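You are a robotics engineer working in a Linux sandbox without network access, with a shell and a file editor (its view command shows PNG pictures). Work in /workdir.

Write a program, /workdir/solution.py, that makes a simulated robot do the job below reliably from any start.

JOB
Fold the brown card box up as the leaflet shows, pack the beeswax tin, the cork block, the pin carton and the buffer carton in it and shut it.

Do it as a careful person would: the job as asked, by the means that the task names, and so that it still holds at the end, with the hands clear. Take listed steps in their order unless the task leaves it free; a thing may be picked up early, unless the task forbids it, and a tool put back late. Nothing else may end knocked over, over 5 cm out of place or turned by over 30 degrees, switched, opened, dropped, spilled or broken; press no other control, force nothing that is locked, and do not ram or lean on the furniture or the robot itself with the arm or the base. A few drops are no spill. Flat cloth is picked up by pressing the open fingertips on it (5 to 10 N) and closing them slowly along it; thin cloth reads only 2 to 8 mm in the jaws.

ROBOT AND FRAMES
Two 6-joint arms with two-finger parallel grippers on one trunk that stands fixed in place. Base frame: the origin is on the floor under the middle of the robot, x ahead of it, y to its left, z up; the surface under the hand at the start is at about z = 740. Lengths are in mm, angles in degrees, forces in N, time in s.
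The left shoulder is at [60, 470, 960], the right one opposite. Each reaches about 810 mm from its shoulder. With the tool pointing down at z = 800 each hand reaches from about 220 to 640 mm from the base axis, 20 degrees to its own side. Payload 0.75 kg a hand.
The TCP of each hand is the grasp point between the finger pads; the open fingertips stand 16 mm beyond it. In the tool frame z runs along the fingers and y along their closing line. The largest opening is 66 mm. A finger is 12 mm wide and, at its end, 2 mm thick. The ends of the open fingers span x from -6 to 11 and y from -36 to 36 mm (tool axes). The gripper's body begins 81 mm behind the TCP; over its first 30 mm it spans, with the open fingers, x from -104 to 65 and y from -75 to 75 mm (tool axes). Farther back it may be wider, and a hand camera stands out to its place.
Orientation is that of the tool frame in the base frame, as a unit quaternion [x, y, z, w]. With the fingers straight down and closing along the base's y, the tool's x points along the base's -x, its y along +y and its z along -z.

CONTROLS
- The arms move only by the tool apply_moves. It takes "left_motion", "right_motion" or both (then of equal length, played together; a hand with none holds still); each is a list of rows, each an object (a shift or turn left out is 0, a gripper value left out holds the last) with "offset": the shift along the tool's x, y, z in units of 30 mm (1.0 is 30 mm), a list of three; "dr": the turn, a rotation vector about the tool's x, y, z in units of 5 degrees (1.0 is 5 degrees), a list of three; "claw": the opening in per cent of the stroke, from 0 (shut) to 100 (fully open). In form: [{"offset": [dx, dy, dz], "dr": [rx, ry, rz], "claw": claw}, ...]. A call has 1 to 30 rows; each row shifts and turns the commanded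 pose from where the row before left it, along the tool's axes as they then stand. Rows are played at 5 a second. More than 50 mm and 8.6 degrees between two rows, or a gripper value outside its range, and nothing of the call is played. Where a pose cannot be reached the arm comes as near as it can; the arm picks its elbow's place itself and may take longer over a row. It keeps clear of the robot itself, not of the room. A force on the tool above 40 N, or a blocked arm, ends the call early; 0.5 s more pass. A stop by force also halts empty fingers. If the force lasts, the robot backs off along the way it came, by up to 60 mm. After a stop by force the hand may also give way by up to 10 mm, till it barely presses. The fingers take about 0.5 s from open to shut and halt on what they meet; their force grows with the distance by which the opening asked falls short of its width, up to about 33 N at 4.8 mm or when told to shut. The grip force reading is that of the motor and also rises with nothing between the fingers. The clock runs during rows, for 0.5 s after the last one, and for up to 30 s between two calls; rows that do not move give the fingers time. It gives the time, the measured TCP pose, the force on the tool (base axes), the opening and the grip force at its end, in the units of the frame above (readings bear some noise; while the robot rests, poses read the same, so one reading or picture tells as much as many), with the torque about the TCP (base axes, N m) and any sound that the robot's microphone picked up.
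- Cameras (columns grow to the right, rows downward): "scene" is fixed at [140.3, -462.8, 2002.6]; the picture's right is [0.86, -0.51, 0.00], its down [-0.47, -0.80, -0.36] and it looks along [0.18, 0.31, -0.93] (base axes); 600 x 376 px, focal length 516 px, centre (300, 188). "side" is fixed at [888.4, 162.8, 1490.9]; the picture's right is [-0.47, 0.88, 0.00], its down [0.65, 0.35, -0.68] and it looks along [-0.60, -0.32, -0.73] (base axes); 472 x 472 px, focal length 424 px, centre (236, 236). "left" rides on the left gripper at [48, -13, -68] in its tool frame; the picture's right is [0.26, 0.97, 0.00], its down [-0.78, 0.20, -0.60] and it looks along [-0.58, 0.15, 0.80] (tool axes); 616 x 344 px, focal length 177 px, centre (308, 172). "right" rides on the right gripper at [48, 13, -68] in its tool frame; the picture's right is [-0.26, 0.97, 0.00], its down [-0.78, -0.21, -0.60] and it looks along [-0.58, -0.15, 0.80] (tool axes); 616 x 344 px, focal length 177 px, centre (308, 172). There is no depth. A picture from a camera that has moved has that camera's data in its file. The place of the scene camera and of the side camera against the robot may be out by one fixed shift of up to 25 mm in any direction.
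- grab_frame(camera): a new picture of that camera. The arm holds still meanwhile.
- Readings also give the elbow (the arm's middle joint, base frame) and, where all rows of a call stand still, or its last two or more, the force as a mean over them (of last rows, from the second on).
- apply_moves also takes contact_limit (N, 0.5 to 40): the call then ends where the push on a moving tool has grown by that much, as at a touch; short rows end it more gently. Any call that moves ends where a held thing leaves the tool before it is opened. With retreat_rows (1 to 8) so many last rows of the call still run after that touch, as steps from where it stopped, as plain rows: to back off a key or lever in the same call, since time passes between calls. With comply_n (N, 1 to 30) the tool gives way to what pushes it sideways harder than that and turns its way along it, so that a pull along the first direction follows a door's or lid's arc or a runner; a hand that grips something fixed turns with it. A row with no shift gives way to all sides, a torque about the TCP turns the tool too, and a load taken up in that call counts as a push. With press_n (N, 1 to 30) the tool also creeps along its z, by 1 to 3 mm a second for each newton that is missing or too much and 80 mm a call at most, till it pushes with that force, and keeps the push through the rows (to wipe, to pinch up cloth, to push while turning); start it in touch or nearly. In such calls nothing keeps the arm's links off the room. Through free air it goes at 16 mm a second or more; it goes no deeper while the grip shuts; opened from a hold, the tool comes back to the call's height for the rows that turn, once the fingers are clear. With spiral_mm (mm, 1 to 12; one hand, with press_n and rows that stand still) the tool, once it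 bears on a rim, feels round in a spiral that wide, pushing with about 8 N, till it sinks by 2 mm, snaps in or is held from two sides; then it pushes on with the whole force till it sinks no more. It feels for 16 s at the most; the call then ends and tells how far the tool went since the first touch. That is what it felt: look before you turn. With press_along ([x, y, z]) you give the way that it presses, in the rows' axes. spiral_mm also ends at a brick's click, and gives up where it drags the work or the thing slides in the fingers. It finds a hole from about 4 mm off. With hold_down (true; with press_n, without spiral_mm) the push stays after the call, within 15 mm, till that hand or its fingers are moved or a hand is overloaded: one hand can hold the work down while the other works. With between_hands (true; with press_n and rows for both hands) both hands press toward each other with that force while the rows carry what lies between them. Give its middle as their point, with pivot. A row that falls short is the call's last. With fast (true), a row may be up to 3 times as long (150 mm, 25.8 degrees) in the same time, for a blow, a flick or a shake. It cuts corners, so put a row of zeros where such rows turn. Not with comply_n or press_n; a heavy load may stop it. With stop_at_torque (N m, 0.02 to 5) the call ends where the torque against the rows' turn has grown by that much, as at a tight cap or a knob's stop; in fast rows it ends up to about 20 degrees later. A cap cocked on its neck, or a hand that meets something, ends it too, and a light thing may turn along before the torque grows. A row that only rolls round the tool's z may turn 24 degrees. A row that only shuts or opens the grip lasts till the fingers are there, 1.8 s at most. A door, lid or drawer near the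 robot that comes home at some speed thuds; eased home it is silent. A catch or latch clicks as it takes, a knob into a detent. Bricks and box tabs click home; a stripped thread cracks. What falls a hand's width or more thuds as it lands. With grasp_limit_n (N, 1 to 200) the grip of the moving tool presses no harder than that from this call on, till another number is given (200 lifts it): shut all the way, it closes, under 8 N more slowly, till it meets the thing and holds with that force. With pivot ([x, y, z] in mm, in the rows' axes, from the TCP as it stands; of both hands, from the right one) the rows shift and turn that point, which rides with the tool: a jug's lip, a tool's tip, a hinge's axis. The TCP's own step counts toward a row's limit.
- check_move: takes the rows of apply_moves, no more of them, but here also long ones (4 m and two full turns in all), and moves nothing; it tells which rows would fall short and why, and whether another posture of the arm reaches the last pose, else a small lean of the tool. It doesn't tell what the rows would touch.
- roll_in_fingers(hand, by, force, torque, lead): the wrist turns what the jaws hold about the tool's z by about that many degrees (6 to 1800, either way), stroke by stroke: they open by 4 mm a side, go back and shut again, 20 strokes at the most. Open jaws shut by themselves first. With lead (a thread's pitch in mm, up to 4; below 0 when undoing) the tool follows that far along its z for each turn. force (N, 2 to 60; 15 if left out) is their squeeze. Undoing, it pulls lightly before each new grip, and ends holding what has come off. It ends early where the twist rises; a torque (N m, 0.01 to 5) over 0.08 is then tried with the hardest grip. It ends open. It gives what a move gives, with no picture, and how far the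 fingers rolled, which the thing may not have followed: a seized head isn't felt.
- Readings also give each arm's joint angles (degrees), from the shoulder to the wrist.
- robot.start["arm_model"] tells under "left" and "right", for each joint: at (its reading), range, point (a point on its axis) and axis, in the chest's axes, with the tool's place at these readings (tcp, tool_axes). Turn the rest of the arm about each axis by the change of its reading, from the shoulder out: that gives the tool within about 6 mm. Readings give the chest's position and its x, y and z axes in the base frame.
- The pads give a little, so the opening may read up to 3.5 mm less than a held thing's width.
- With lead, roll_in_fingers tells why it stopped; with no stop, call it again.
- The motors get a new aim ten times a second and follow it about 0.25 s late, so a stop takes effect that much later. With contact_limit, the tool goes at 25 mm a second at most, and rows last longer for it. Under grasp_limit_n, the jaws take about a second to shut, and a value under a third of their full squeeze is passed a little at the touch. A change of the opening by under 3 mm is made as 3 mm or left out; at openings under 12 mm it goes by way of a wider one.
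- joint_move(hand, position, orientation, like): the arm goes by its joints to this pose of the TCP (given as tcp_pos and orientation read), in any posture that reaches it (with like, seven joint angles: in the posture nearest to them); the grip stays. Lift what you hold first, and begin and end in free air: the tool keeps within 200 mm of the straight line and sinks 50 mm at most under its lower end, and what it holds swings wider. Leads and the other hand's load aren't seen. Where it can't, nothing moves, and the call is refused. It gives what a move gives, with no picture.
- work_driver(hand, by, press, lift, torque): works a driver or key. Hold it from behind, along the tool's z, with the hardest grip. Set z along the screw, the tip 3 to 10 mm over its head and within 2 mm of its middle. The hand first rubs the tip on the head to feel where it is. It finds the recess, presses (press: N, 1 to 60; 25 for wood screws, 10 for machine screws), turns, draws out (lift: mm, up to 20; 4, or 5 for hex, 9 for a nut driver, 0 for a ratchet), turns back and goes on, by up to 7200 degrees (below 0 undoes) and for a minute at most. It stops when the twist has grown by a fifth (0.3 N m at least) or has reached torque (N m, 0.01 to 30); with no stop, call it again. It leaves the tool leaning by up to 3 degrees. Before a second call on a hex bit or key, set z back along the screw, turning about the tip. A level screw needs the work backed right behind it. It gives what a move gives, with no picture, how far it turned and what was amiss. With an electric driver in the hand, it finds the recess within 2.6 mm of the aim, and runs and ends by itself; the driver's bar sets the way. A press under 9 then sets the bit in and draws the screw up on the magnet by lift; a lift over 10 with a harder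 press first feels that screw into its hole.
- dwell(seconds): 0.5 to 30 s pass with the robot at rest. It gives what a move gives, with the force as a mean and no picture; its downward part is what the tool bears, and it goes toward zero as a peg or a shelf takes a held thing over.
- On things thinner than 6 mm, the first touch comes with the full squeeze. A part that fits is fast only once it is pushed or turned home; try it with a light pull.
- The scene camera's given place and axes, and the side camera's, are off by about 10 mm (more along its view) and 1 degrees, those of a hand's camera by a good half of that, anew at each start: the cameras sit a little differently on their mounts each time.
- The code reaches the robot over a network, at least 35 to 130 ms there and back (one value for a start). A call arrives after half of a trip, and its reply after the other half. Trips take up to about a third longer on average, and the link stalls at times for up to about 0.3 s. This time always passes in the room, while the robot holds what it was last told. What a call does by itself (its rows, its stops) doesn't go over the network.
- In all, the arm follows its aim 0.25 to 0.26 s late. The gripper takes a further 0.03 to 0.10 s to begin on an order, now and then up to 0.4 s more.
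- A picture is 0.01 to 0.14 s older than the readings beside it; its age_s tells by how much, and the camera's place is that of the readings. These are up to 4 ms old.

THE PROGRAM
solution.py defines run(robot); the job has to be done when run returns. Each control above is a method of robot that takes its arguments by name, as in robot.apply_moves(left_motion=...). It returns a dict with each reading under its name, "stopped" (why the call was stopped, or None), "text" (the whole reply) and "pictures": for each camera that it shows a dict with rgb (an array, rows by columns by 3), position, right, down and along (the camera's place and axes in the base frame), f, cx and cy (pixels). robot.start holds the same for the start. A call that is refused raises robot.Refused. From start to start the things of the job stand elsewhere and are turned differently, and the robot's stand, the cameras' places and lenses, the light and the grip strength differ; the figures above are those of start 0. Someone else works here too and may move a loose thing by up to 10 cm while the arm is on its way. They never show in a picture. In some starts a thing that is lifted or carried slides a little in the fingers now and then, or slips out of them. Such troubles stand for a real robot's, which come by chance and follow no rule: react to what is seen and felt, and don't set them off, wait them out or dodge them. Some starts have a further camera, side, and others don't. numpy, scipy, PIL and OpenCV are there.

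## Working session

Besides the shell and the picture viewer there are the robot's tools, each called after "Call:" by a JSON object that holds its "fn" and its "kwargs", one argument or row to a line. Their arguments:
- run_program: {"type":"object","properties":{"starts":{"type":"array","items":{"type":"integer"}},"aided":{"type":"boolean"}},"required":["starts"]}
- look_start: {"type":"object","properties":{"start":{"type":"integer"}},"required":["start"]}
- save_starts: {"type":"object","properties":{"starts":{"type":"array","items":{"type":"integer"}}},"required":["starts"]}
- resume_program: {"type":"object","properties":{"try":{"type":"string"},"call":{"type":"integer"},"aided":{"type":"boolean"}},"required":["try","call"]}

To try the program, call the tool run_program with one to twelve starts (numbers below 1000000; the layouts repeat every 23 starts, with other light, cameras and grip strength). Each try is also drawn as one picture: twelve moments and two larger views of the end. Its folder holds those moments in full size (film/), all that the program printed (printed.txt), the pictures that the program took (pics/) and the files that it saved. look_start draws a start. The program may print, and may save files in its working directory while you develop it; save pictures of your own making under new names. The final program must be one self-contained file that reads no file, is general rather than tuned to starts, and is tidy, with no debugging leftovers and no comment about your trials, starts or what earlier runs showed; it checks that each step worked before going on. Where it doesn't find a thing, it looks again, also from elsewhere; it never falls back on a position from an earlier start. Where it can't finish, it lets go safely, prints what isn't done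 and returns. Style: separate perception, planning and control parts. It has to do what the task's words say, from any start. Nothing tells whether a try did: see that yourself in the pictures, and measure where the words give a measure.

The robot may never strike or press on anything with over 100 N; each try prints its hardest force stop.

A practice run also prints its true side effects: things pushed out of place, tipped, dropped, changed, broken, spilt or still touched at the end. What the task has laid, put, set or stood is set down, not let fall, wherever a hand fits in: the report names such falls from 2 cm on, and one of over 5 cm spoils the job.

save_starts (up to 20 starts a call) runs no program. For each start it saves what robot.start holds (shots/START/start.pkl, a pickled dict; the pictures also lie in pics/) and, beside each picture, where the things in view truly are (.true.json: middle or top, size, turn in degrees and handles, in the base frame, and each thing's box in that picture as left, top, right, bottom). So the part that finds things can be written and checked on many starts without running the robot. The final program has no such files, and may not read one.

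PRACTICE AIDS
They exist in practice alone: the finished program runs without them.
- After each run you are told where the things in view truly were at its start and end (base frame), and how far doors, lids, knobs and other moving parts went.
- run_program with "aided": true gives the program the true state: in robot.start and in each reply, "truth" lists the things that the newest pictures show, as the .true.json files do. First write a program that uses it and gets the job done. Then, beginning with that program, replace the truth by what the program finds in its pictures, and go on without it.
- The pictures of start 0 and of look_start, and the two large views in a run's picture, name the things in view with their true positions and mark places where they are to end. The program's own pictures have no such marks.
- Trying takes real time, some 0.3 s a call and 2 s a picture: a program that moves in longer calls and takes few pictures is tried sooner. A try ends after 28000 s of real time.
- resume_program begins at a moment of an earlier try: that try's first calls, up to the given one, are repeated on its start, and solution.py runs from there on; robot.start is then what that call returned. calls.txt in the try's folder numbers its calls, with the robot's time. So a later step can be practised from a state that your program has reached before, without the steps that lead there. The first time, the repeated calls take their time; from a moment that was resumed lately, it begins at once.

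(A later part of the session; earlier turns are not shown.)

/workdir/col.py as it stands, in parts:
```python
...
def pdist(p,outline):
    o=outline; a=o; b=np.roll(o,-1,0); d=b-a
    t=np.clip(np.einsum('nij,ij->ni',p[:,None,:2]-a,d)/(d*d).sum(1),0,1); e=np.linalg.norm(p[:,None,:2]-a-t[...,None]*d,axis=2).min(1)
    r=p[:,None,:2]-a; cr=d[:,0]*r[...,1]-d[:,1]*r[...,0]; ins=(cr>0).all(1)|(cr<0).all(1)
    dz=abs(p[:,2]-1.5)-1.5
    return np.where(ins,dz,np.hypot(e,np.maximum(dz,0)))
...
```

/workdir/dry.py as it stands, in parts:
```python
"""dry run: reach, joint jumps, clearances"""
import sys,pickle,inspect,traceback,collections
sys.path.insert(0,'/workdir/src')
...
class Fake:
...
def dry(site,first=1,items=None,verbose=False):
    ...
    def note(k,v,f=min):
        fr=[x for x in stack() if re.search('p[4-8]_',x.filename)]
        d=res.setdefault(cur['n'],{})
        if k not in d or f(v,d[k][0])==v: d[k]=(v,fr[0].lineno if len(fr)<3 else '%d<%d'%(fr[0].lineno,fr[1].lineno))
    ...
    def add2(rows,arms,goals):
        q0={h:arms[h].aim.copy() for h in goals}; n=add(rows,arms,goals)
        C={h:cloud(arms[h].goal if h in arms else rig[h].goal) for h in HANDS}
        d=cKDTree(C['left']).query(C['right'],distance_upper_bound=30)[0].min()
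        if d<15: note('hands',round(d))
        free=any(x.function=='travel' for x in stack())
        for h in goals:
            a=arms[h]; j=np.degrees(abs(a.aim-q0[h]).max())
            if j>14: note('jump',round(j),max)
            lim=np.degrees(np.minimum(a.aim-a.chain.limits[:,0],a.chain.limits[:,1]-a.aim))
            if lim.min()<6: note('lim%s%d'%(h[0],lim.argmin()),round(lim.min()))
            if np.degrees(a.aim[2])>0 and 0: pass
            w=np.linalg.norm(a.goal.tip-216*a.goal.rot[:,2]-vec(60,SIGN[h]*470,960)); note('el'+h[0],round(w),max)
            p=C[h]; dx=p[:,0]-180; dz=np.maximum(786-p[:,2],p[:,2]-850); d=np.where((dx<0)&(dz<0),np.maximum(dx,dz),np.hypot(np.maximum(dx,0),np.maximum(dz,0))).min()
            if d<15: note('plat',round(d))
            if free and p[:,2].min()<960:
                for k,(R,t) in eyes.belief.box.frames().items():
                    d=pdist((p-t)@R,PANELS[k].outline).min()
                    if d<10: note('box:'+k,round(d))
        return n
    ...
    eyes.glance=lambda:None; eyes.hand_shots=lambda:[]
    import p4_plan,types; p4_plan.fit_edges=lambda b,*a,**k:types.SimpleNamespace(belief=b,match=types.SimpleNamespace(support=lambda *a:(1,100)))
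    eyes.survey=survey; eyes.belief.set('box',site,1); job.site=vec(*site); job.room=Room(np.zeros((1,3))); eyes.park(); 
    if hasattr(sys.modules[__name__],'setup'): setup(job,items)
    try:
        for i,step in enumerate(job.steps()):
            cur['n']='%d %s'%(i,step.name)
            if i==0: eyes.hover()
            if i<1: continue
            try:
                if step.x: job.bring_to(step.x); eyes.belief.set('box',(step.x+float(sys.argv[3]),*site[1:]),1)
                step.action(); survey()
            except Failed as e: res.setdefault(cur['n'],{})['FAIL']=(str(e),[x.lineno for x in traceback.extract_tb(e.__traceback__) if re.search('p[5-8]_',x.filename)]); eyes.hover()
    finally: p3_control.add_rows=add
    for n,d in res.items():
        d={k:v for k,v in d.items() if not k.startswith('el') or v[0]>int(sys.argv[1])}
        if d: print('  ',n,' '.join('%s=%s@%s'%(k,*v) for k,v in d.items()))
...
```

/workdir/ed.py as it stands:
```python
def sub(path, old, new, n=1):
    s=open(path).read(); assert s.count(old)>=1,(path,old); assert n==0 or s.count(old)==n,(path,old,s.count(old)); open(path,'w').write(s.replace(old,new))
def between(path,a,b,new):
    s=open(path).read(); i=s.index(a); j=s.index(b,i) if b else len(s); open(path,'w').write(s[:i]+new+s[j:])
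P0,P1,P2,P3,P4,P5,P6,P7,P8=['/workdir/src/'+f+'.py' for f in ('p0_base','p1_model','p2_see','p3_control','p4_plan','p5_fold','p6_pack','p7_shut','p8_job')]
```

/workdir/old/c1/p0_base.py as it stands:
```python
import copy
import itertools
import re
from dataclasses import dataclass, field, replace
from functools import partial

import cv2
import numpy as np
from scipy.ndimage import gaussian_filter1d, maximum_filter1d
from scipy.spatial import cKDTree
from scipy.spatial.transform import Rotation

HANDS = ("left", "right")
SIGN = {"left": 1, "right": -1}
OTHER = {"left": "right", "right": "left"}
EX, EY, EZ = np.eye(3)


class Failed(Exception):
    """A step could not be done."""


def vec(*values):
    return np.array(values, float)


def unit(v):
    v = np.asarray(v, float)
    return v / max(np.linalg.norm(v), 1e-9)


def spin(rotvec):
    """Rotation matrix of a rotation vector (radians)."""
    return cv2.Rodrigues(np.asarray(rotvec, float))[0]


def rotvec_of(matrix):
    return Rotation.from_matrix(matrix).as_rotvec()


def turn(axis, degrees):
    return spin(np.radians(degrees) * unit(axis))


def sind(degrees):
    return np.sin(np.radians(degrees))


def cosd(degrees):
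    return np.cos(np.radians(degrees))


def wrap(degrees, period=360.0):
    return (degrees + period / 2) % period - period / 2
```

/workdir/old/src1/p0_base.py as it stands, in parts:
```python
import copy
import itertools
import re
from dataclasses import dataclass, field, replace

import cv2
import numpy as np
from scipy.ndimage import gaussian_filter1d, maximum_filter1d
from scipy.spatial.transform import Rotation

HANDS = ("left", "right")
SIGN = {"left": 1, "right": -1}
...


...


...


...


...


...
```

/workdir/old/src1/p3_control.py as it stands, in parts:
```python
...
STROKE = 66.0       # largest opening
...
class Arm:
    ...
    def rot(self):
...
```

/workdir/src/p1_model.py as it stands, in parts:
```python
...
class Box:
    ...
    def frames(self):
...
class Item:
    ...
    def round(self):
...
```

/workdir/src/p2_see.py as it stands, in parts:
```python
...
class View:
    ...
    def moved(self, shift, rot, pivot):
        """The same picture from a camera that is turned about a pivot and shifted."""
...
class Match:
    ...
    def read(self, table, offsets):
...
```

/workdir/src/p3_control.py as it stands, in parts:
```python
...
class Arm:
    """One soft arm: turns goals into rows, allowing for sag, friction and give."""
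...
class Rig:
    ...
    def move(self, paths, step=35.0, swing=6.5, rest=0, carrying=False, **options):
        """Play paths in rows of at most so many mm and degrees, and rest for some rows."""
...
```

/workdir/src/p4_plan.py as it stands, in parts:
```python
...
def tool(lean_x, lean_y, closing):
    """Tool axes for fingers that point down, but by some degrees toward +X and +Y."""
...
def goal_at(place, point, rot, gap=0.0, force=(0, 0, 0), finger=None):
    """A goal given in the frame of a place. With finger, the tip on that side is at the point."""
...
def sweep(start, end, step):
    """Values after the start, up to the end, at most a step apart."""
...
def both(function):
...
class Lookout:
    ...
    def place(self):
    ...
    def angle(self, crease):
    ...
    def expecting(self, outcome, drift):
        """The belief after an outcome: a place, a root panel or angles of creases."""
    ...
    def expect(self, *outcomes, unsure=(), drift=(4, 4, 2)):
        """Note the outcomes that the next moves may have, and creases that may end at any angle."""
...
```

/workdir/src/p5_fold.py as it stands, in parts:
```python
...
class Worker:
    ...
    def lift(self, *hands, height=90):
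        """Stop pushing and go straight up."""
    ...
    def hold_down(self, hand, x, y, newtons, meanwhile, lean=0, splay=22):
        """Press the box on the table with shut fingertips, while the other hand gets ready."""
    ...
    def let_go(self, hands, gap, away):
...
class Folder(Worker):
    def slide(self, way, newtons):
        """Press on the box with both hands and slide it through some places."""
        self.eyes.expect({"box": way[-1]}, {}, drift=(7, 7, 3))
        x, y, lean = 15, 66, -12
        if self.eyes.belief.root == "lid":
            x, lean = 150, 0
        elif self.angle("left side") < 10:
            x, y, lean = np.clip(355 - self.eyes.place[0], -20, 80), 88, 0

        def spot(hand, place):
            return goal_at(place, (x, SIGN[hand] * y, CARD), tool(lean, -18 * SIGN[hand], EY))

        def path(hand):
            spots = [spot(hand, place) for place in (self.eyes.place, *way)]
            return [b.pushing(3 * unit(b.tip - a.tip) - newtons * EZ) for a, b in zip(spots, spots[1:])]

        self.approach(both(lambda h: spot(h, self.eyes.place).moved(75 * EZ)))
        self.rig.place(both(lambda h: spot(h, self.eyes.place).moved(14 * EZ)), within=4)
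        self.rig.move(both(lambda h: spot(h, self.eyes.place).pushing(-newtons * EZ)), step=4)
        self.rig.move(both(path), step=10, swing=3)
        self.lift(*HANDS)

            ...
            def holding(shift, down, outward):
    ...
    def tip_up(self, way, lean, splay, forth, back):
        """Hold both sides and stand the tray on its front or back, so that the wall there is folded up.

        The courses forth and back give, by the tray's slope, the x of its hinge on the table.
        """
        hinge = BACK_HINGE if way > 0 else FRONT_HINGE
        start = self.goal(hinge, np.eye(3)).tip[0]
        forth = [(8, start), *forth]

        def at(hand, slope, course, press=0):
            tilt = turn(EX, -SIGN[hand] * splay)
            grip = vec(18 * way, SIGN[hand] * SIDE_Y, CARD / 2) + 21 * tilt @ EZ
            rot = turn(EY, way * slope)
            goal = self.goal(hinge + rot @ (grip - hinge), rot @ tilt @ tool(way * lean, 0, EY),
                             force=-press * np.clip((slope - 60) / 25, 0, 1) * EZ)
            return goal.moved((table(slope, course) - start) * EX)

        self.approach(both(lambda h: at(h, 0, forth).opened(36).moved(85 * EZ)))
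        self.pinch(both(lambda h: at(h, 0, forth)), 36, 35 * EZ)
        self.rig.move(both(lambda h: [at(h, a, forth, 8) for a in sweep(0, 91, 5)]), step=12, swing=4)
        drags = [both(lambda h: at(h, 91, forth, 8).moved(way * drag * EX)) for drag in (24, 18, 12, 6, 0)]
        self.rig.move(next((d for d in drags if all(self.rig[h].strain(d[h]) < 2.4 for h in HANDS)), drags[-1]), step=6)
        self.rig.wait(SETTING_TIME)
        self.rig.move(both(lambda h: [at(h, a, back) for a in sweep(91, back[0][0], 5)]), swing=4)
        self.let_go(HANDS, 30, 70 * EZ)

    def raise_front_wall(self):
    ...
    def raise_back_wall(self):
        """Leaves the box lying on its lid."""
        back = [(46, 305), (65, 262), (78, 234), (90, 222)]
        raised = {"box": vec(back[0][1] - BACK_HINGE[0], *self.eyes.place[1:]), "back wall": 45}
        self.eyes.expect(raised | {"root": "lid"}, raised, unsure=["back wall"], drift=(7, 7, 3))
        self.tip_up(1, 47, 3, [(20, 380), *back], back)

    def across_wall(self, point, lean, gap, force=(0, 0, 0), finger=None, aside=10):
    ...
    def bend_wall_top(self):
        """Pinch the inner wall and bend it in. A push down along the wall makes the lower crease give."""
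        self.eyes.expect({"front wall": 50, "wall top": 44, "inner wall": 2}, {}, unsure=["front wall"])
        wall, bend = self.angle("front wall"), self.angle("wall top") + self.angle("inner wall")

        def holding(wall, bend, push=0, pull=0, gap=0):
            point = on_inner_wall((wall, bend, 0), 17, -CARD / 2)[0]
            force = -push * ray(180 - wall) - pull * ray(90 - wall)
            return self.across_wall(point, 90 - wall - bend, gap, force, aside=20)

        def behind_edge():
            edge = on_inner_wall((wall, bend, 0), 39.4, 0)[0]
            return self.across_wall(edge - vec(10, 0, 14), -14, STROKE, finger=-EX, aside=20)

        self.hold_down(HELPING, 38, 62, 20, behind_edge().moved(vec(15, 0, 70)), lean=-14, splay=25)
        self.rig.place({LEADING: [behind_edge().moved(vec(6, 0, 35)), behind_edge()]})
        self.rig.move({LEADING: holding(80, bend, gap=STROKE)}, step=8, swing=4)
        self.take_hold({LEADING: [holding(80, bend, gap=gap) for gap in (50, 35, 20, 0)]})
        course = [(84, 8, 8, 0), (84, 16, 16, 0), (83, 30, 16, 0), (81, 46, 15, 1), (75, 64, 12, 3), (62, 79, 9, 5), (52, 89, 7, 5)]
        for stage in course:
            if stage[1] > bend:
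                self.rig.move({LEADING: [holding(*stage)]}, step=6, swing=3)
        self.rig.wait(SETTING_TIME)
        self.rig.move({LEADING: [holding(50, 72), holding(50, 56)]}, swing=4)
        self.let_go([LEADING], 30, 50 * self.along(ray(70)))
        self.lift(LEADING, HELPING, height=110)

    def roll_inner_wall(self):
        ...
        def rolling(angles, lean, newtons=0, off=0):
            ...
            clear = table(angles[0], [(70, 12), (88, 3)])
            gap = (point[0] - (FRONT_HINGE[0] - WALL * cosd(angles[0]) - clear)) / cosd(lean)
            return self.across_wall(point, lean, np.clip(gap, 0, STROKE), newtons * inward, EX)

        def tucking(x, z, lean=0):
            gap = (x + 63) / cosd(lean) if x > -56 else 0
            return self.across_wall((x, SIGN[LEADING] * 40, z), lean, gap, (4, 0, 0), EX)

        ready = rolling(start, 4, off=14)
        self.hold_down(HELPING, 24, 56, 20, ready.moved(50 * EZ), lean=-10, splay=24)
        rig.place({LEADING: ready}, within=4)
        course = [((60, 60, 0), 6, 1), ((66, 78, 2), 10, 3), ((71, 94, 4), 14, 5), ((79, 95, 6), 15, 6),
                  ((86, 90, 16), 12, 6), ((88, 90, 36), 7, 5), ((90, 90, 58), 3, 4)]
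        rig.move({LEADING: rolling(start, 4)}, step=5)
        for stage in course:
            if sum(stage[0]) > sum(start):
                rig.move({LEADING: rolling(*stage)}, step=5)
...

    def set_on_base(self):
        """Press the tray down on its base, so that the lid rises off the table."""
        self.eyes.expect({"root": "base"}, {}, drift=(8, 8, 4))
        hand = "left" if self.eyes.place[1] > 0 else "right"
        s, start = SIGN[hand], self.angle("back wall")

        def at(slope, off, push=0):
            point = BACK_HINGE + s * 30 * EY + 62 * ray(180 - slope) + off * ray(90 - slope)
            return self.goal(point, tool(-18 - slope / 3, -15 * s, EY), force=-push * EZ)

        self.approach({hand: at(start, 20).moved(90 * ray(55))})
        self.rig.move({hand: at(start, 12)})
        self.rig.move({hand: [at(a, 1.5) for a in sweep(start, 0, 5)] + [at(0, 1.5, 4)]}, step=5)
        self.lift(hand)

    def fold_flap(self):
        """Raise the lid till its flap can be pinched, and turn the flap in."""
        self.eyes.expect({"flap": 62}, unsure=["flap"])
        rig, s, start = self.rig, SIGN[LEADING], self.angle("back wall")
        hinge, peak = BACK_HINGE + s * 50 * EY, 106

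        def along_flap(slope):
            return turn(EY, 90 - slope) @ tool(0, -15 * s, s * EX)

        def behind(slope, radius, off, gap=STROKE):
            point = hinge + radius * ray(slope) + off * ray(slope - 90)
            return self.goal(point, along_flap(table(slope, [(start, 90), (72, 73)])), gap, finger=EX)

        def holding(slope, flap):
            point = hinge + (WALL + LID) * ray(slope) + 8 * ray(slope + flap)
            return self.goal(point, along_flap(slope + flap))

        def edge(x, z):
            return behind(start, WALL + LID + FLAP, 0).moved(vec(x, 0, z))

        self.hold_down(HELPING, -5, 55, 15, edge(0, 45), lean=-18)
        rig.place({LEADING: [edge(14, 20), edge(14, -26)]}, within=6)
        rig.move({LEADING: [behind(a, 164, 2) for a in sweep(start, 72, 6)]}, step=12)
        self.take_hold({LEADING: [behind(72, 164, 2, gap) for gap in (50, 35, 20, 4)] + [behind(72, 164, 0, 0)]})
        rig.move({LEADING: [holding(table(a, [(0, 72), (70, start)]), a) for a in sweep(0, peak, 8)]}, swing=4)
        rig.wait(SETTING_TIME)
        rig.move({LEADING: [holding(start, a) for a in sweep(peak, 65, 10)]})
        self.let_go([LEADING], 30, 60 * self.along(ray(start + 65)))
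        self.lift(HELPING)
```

```bash
cd /workdir && python3 - <<'E'
from ed import *
# slide configurations
between(P5,'        x, y, lean = 15, 66, -12','        def path(hand):','''        x, y, lean = 15, 66, -12
        if self.eyes.belief.root == "lid":
            x, y, lean = 150, 60, 0
        elif self.eyes.belief.latched:
            x, lean = np.clip(265 - self.eyes.place[0], -18, 35), 0
        elif self.angle("left side") < 10:
            x, y, lean = np.clip(355 - self.eyes.place[0], -20, 80), 88, 0

        def spot(hand, place):
            return goal_at(place, (x, SIGN[hand] * y, CARD), tool(lean, -18 * SIGN[hand], EY))

''')
sub(P5,'''        def at(hand, slope, course, press=0):
            tilt''','''        def at(hand, slope, course, press=0, splay=splay):
            tilt''')
sub(P5,'''        self.rig.move(both(lambda h: [at(h, a, back) for a in sweep(91, back[0][0], 5)]), swing=4)
''','''        self.rig.move(both(lambda h: [at(h, a, back) for a in sweep(91, back[0][0], 5)]), swing=4)
        self.rig.move(both(lambda h: at(h, back[0][0], back, splay=-1)), swing=4)
''')
sub(P5,'back = [(46, 305), (65, 262), (78, 234), (90, 222)]','back = [(46, 343), (54, 296), (65, 262), (78, 234), (90, 222)]')
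sub(P5,'self.tip_up(1, 47, 3, [(20, 380), *back], back)','self.tip_up(1, 47, 3, [(20, 380), (46, 305), *back[2:]], back)')
sub(P8,', 245)',', 282)'); sub(P8,', 247)',', 282)'); sub(P8,', 250)',', 282)')
between(P5,'        ready = rolling(start, 4, off=14)','    def set_on_base','''        def behind(x, z, lean, gap):
            return self.across_wall((x, SIGN[LEADING] * 40, z), lean, gap, finger=-EX)

        course = [((62, 58, 0), 6, 1), ((74, 70, 2), 11, 2), ((84, 82, 4), 15, 3), ((88, 88, 12), 14, 6),
                  ((89, 90, 36), 8, 6), ((90, 86, 64), 3, 4)]
        path = [rolling(start, 4, off=14), rolling(start, 4)] + [rolling(*s) for s in course if sum(s[0]) > sum(start)]
        if sum(start[1:]) > 85:     # it lies over the ears already, and the outer finger has to raise the wall
            path = [behind(-100, 60, 6, STROKE), behind(-100, 28, 6, STROKE), behind(-65, 36, 14, STROKE),
                    behind(-65, 36, 14, 38), path[-1]]
        self.hold_down(HELPING, 24, 56, 20, path[0].moved(45 * EZ), lean=-10, splay=24)
        rig.place({LEADING: path[0]}, within=4)
        for goal in path[1:]:
            rig.move({LEADING: goal}, step=5)
        rig.move({LEADING: [tucking(-44, 16), tucking(-52, 18), tucking(-58, 19, 8)]}, step=4, swing=3, rest=2)
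        for lean in (-15, 10, -18, 12, -20):
            if rig.clicks < clicks + 2:
                rig.move({LEADING: tucking(-58, 20, lean)}, swing=3, rest=2)
        self.let_go([LEADING], 36, -80 * rig[LEADING].goal.rot[:, 2])
        self.lift(HELPING)

''')
sub(P5,'''        self.hold_down(HELPING, -5, 55, 15, edge(0, 45), lean=-18)
        rig.place({LEADING: [edge(14, 20), edge(14, -26)]}, within=6)''','''        self.hold_down(HELPING, -18, 55, 15, edge(0, 45))
        rig.place({LEADING: [edge(18, 20), edge(18, -30)]}, within=6)''')
sub(P5,'''        for stage in course:
            if stage[1] > bend:
                self.rig.move({LEADING: [holding(*stage)]}, step=6, swing=3)
''','''        self.rig.move({LEADING: [holding(*stage) for stage in course if stage[1] > bend]}, step=6, swing=3)
''')
s=open('dry.py').read()
s=s.replace("            if free and p[:,2].min()<960:\n","""            if not free:
                pb=p[(p-a.goal.tip)@a.goal.rot[:,2]<-80]
                for k,(R,t) in eyes.belief.box.frames().items():
                    if k in('lid','flap','left wing','right wing') and cur['n'][:2]>='12' and cur['n'][1]!=' ':
                        d=pdist((pb-t)@R,PANELS[k].outline).min()
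                        if d<12: note('body:'+k,round(d))
            if free and p[:,2].min()<960:
""")
s=s.replace("            if i<1: continue\n","            if i<1: continue\n            if i<int(os.environ.get('FROM',0)):\n                m=rig.move; rig.move=lambda *a,**k:None; g=Arm.glide; Arm.glide=lambda s,*x,**k:list(x); th=job.folder.take_hold; job.folder.take_hold=lambda *a,**k:None\n                with suppress(Failed): step.action()\n                del rig.move,job.folder.take_hold; Arm.glide=g; eyes.belief=eyes.expecting(eyes.outlook[0][0],eyes.outlook[2]); eyes.expect(); continue\n")
s=s.replace("import sys,pickle","import os,sys,pickle")
open('dry.py','w').write(s)
E
(FROM=6 python3 dry.py 585 "[(340,-108,-3)]" 4 > v/d1.txt 2>&1 &  FROM=6 python3 dry.py 585 "[(340,15,3)]" 4 > v/d2.txt 2>&1; wait); cat v/d1.txt v/d2.txt
```

```text
(340, -108, -3)
   6 fold the front wall up ell=598@218 liml1=0@218 jump=15@213 plat=10@215 FAIL=the left hand cannot reach [340.   0. 765.]@[225, 218] box:left side=-1@107 box:right side=-1@107
   7 bend the wall top ell=588@33 plat=-12@253 liml1=4@33 hands=6@257
   8 roll the inner wall in hands=2@33
   11 fold the back wall up ell=588@215 plat=11@55<52 liml1=3@215
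   12 fold the left wing in ell=602@147<166 liml1=1@147<166 FAIL=the left hand cannot reach [465. -13. 758.]@[166, 166, 147] box:lid=6@107
   13 fold the right wing in FAIL=the left hand cannot reach [462. -72. 828.]@[164, 44, 37]
   15 fold the flap jump=20@340
(340, 15, 3)
   6 fold the front wall up plat=9@215
   7 bend the wall top hands=6@257
   8 roll the inner wall in hands=2@33
   11 fold the back wall up plat=12@55<52
```

```bash
cd /workdir && ls && wc -l src/*.py && cat src/p0_base.py src/p1_model.py
```

```text
L
LL
R
S
__pycache__
an1.py
an2.py
an3.py
an4.py
an5.py
avg.npy
avg.py
col.py
dev.py
dry.py
dv.py
ed.py
ex.py
fits.pkl
geo0.py
kin.py
mont.py
old
old_p2_see.py
pics
pv.py
rect.py
runs
shots
solution.py
src
start0
t1.py
t10.py
t11.py
t2.py
t3.py
t4.py
t5.py
t6.py
t7.py
t8.py
t9.py
v
vf.py
   55 src/p0_base.py
  202 src/p1_model.py
  559 src/p2_see.py
  256 src/p3_control.py
  204 src/p4_plan.py
  342 src/p5_fold.py
   88 src/p8_job.py
 1706 total
import copy
import itertools
import re
from contextlib import suppress
from dataclasses import dataclass, field, replace
from functools import partial

import cv2
import numpy as np
from scipy.ndimage import gaussian_filter1d, maximum_filter1d
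from scipy.spatial import cKDTree
from scipy.spatial.transform import Rotation

HANDS = ("left", "right")
SIGN = {"left": 1, "right": -1}
OTHER = {"left": "right", "right": "left"}
EX, EY, EZ = np.eye(3)


class Failed(Exception):
    """A step could not be done."""


def vec(*values):
    return np.array(values, float)


def unit(v):
    v = np.asarray(v, float)
    return v / max(np.linalg.norm(v), 1e-9)


def spin(rotvec):
    """Rotation matrix of a rotation vector (radians)."""
    return cv2.Rodrigues(np.asarray(rotvec, float))[0]


def rotvec_of(matrix):
    return Rotation.from_matrix(matrix).as_rotvec()


def turn(axis, degrees):
    return spin(np.radians(degrees) * unit(axis))


def sind(degrees):
    return np.sin(np.radians(degrees))


def cosd(degrees):
    return np.cos(np.radians(degrees))


def wrap(degrees, period=360.0):
    return (degrees + period / 2) % period - period / 2
from p0_base import *

# ----------------------------------------------------------------------------
# The box. Its frame lies on the table under the middle of the base, with X
# toward the lid, Y to the left and Z up.
# ----------------------------------------------------------------------------

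TABLE = 740.0
CARD = 3.0


@dataclass
class Panel:
    parent: str
    hinge: np.ndarray       # a point on its crease
    out: np.ndarray         # from the crease toward the free edge, when flat
    outline: np.ndarray

    def __post_init__(self):
        self.axis = np.cross(self.out, EZ)


def make_panels():
    panels = {}

    def add(name, parent, hinge, out, outline):
        panels[name] = Panel(parent, vec(*hinge, CARD / 2), out, np.array(outline, float))

    def strip(x0, y0, x1, y1):
        return [(x0, -y0), (x1, -y1), (x1, y1), (x0, y0)]

    add("base", "", (0, 0), EX, strip(-61.5, 106.5, 61.5, 106.5))
    add("front wall", "base", (-61.5, 0), -EX, strip(-61.5, 106.5, -104.6, 106.5))
    add("wall top", "front wall", (-104.6, 0), -EX, strip(-104.6, 104, -111.1, 104))
    add("inner wall", "wall top", (-111.1, 0), -EX, strip(-111.1, 103.5, -150.5, 100))
    add("back wall", "base", (61.5, 0), EX, strip(61.5, 105.5, 104.7, 105.5))
    add("lid", "back wall", (104.7, 0), EX, strip(104.7, 102, 217.5, 102))
    add("flap", "lid", (217.5, 0), EX, strip(217.5, 96, 252.5, 85.5))
    for hand, s in SIGN.items():
        side, flip = hand + " side", vec(1, s)
        add(side, "base", (0, s * 106.5), s * EY, flip * [
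            (-58.3, 106.5), (58.3, 106.5), (58.3, 149.7), (-58.3, 149.7)])
        add(hand + " front ear", side, (-58.3, s * 128), -EX, flip * [
            (-58.3, 109.5), (-58.3, 147.6), (-94, 147.6), (-112.5, 138), (-112.5, 109.5)])
        add(hand + " back ear", side, (58.3, s * 128), EX, flip * [
            (58.3, 110), (58.3, 147.6), (90, 147.6), (109, 137.5), (109, 110)])
        add(hand + " wing", "lid", (160, s * 102), s * EY, flip * [
            (110, 102), (119, 117.5), (150, 137), (198, 137), (211, 102)])
    return panels


def make_lines():
    """Cut edges (panel, ends, outward normal) and creases (ends) of the flat blank."""
    creases = {}
    for name, panel in PANELS.items():
        ends = panel.outline[np.abs((panel.outline - panel.hinge[:2]) @ panel.out[:2]) < 0.1]
        if panel.parent:
            creases[name] = np.insert(ends, 2, CARD / 2, axis=1)
    cuts = []
    for name, panel in PANELS.items():
        joined = [creases[n] for n in creases if name in (n, PANELS[n].parent)]
        slots = [np.array([(x, s * y) for x, y in SLOT]) for s in (1, -1) if name == "base"]
        for outline in [panel.outline] + slots:
            for start, end in zip(outline, np.roll(outline, -1, 0)):
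                outward = unit((end - start)[::-1] * [1, -1])
                outward *= np.sign(outward @ (start - outline.mean(0))) * (1 if outline is panel.outline else -1)
                if not any(np.abs((ends[:, :2] - start) @ outward).max() < 0.1 for ends in joined):
                    cuts.append((name, start, end, outward))
    return cuts, creases


PANELS = make_panels()
SLOT = [(-57.5, 40), (-52.5, 40), (-52.5, 76), (-57.5, 76)]
CUTS, CREASES = make_lines()
LATCHED = {"front wall": 89.5, "wall top": 79.5, "inner wall": 99.5, "left side": 89, "right side": 89,
           "left front ear": 89.5, "right front ear": 89.5}      # once the inner wall's tabs are home


def beyond(name):
    """A panel and all that hang on it."""
    return [name] + [n for child, panel in PANELS.items() if panel.parent == name for n in beyond(child)]


def panel_frames(angles):
    """Turn and shift that carry each panel from the flat blank to its folded place."""
    frames = {"": (np.eye(3), np.zeros(3))}
    for name, panel in PANELS.items():
        rot, shift = frames[panel.parent]
        fold = turn(panel.axis, angles.get(name, 0.0))
        frames[name] = rot @ fold, shift + rot @ (panel.hinge - fold @ panel.hinge)
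    return frames


@dataclass
class Box:
    """Where the box is and how far each crease is folded. The root panel lies on the table."""
    origin: np.ndarray
    heading: float
    angles: dict = field(default_factory=lambda: dict.fromkeys(CREASES, 0.0))
    root: str = "base"

    @property
    def rot(self):
        return turn(EZ, self.heading)

    def at(self, *point):
        return self.origin + self.rot @ np.ravel(point)

    def frames(self):
        frames = panel_frames(self.angles)
        rot = self.rot @ frames[self.root][0].T
        shift = self.origin - rot @ frames[self.root][1]
        return {name: (rot @ frames[name][0], rot @ frames[name][1] + shift) for name in PANELS}


# ----------------------------------------------------------------------------
# The goods and the arms
# ----------------------------------------------------------------------------

BOARD = 9.0         # thickness of the boards that the goods lie on
ITEM_HEIGHT = 18.0
TIP = 16.0          # fingertips beyond the TCP
STROKE = 66.0       # largest opening
JOINTS = [0, 1, 3, 4, 5, 6]


def rectangle(length, width):
    return np.array([(-1, -1), (1, -1), (1, 1), (-1, 1)]) * vec(length, width) / 2


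def circle(diameter):
    return np.array([(cosd(a), sind(a)) for a in range(0, 360, 20)]) * diameter / 2


@dataclass
class Item:
    hand: str
    colour: str
    width: float            # between the fingers
    outline: np.ndarray
    label: np.ndarray = None

    @property
    def round(self):
        return len(self.outline) > 4


ITEMS = {"beeswax tin": Item("left", "yellow", 51, circle(51), circle(45)),
         "cork block": Item("left", "brown", 36, rectangle(56, 36)),
         "pin carton": Item("right", "blue", 36, rectangle(56, 36), rectangle(46, 25)),
         "buffer carton": Item("right", "green", 36, rectangle(56, 36), rectangle(46, 25))}


class Chain:
    """Kinematics of one arm, up to the middle between the fingertips."""

    def __init__(self, model, chest):
        self.rest = np.radians(np.array(model["at"])[JOINTS])
        self.limits = np.radians(np.array(model["range"])[JOINTS])
        self.points = np.array(model["point"])[JOINTS] + chest
        self.axes = np.array([unit(a) for a in np.array(model["axis"])[JOINTS]])
        self.tool = Rotation.from_matrix(np.array(model["tool_axes"]).T).as_matrix()
        self.tip = np.array(model["tcp"]) + chest + TIP * self.tool[:, 2]

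    def forward(self, q):
        """Tip, tool axes and Jacobian at the joint angles q."""
        rot, shift = np.eye(3), np.zeros(3)
        points, axes = np.zeros((6, 3)), np.zeros((6, 3))
        for i in range(6):
            points[i], axes[i] = rot @ self.points[i] + shift, rot @ self.axes[i]
            rot = rot @ spin(self.axes[i] * (q[i] - self.rest[i]))
            shift = points[i] - rot @ self.points[i]
        tip = rot @ self.tip + shift
        return tip, rot @ self.tool, np.vstack([np.cross(axes, tip - points).T, axes.T])

    def inverse(self, tip, rot, q):
        """Joint angles near q for a pose, and by how much they miss it."""
        weight = vec(1, 1, 1, 200, 200, 200)
        for _ in range(60):
            at, axes, jac = self.forward(q)
            miss = weight * np.r_[tip - at, rotvec_of(rot @ axes.T)]
            if np.linalg.norm(miss) < 0.02:
                break
            jac = jac * weight[:, None]
            step = np.linalg.solve(jac.T @ jac + 25 * np.eye(6), jac.T @ miss)
            q = np.clip(q + step / max(1, np.abs(step).max() / 0.3), *self.limits.T)
        return q, np.linalg.norm(miss)

    def posture(self, tip, rot):
        """Joint angles for a pose with the elbow up and the wrist unflipped, and by how much they miss it."""
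        q = self.rest * [1, 1, 1, 1, 1, 0]
        q[0] = self.bearing(tip)
        swing = self.forward(q)[1].T @ rot
        q[5] = np.arctan2(swing[1, 0] - swing[0, 1], swing[0, 0] + swing[1, 1]) * np.sign(self.axes[5] @ self.tool[:, 2])
        tries = (self.inverse(tip, rot, q + [0, 0, 0, 0, 0, turns]) for turns in (0, -np.sign(q[5]) * np.pi))
        first = next(tries)
        return first if first[1] < 1 else min(first, *tries, key=lambda found: found[1])

    def bearing(self, tip):
        """The angle of the first joint at which the arm points at a place."""
        now, wanted = (np.arctan2(*(point - self.points[0])[1::-1]) for point in (self.tip, tip))
        return self.rest[0] + (wanted - now) * np.sign(self.axes[0][2])
```

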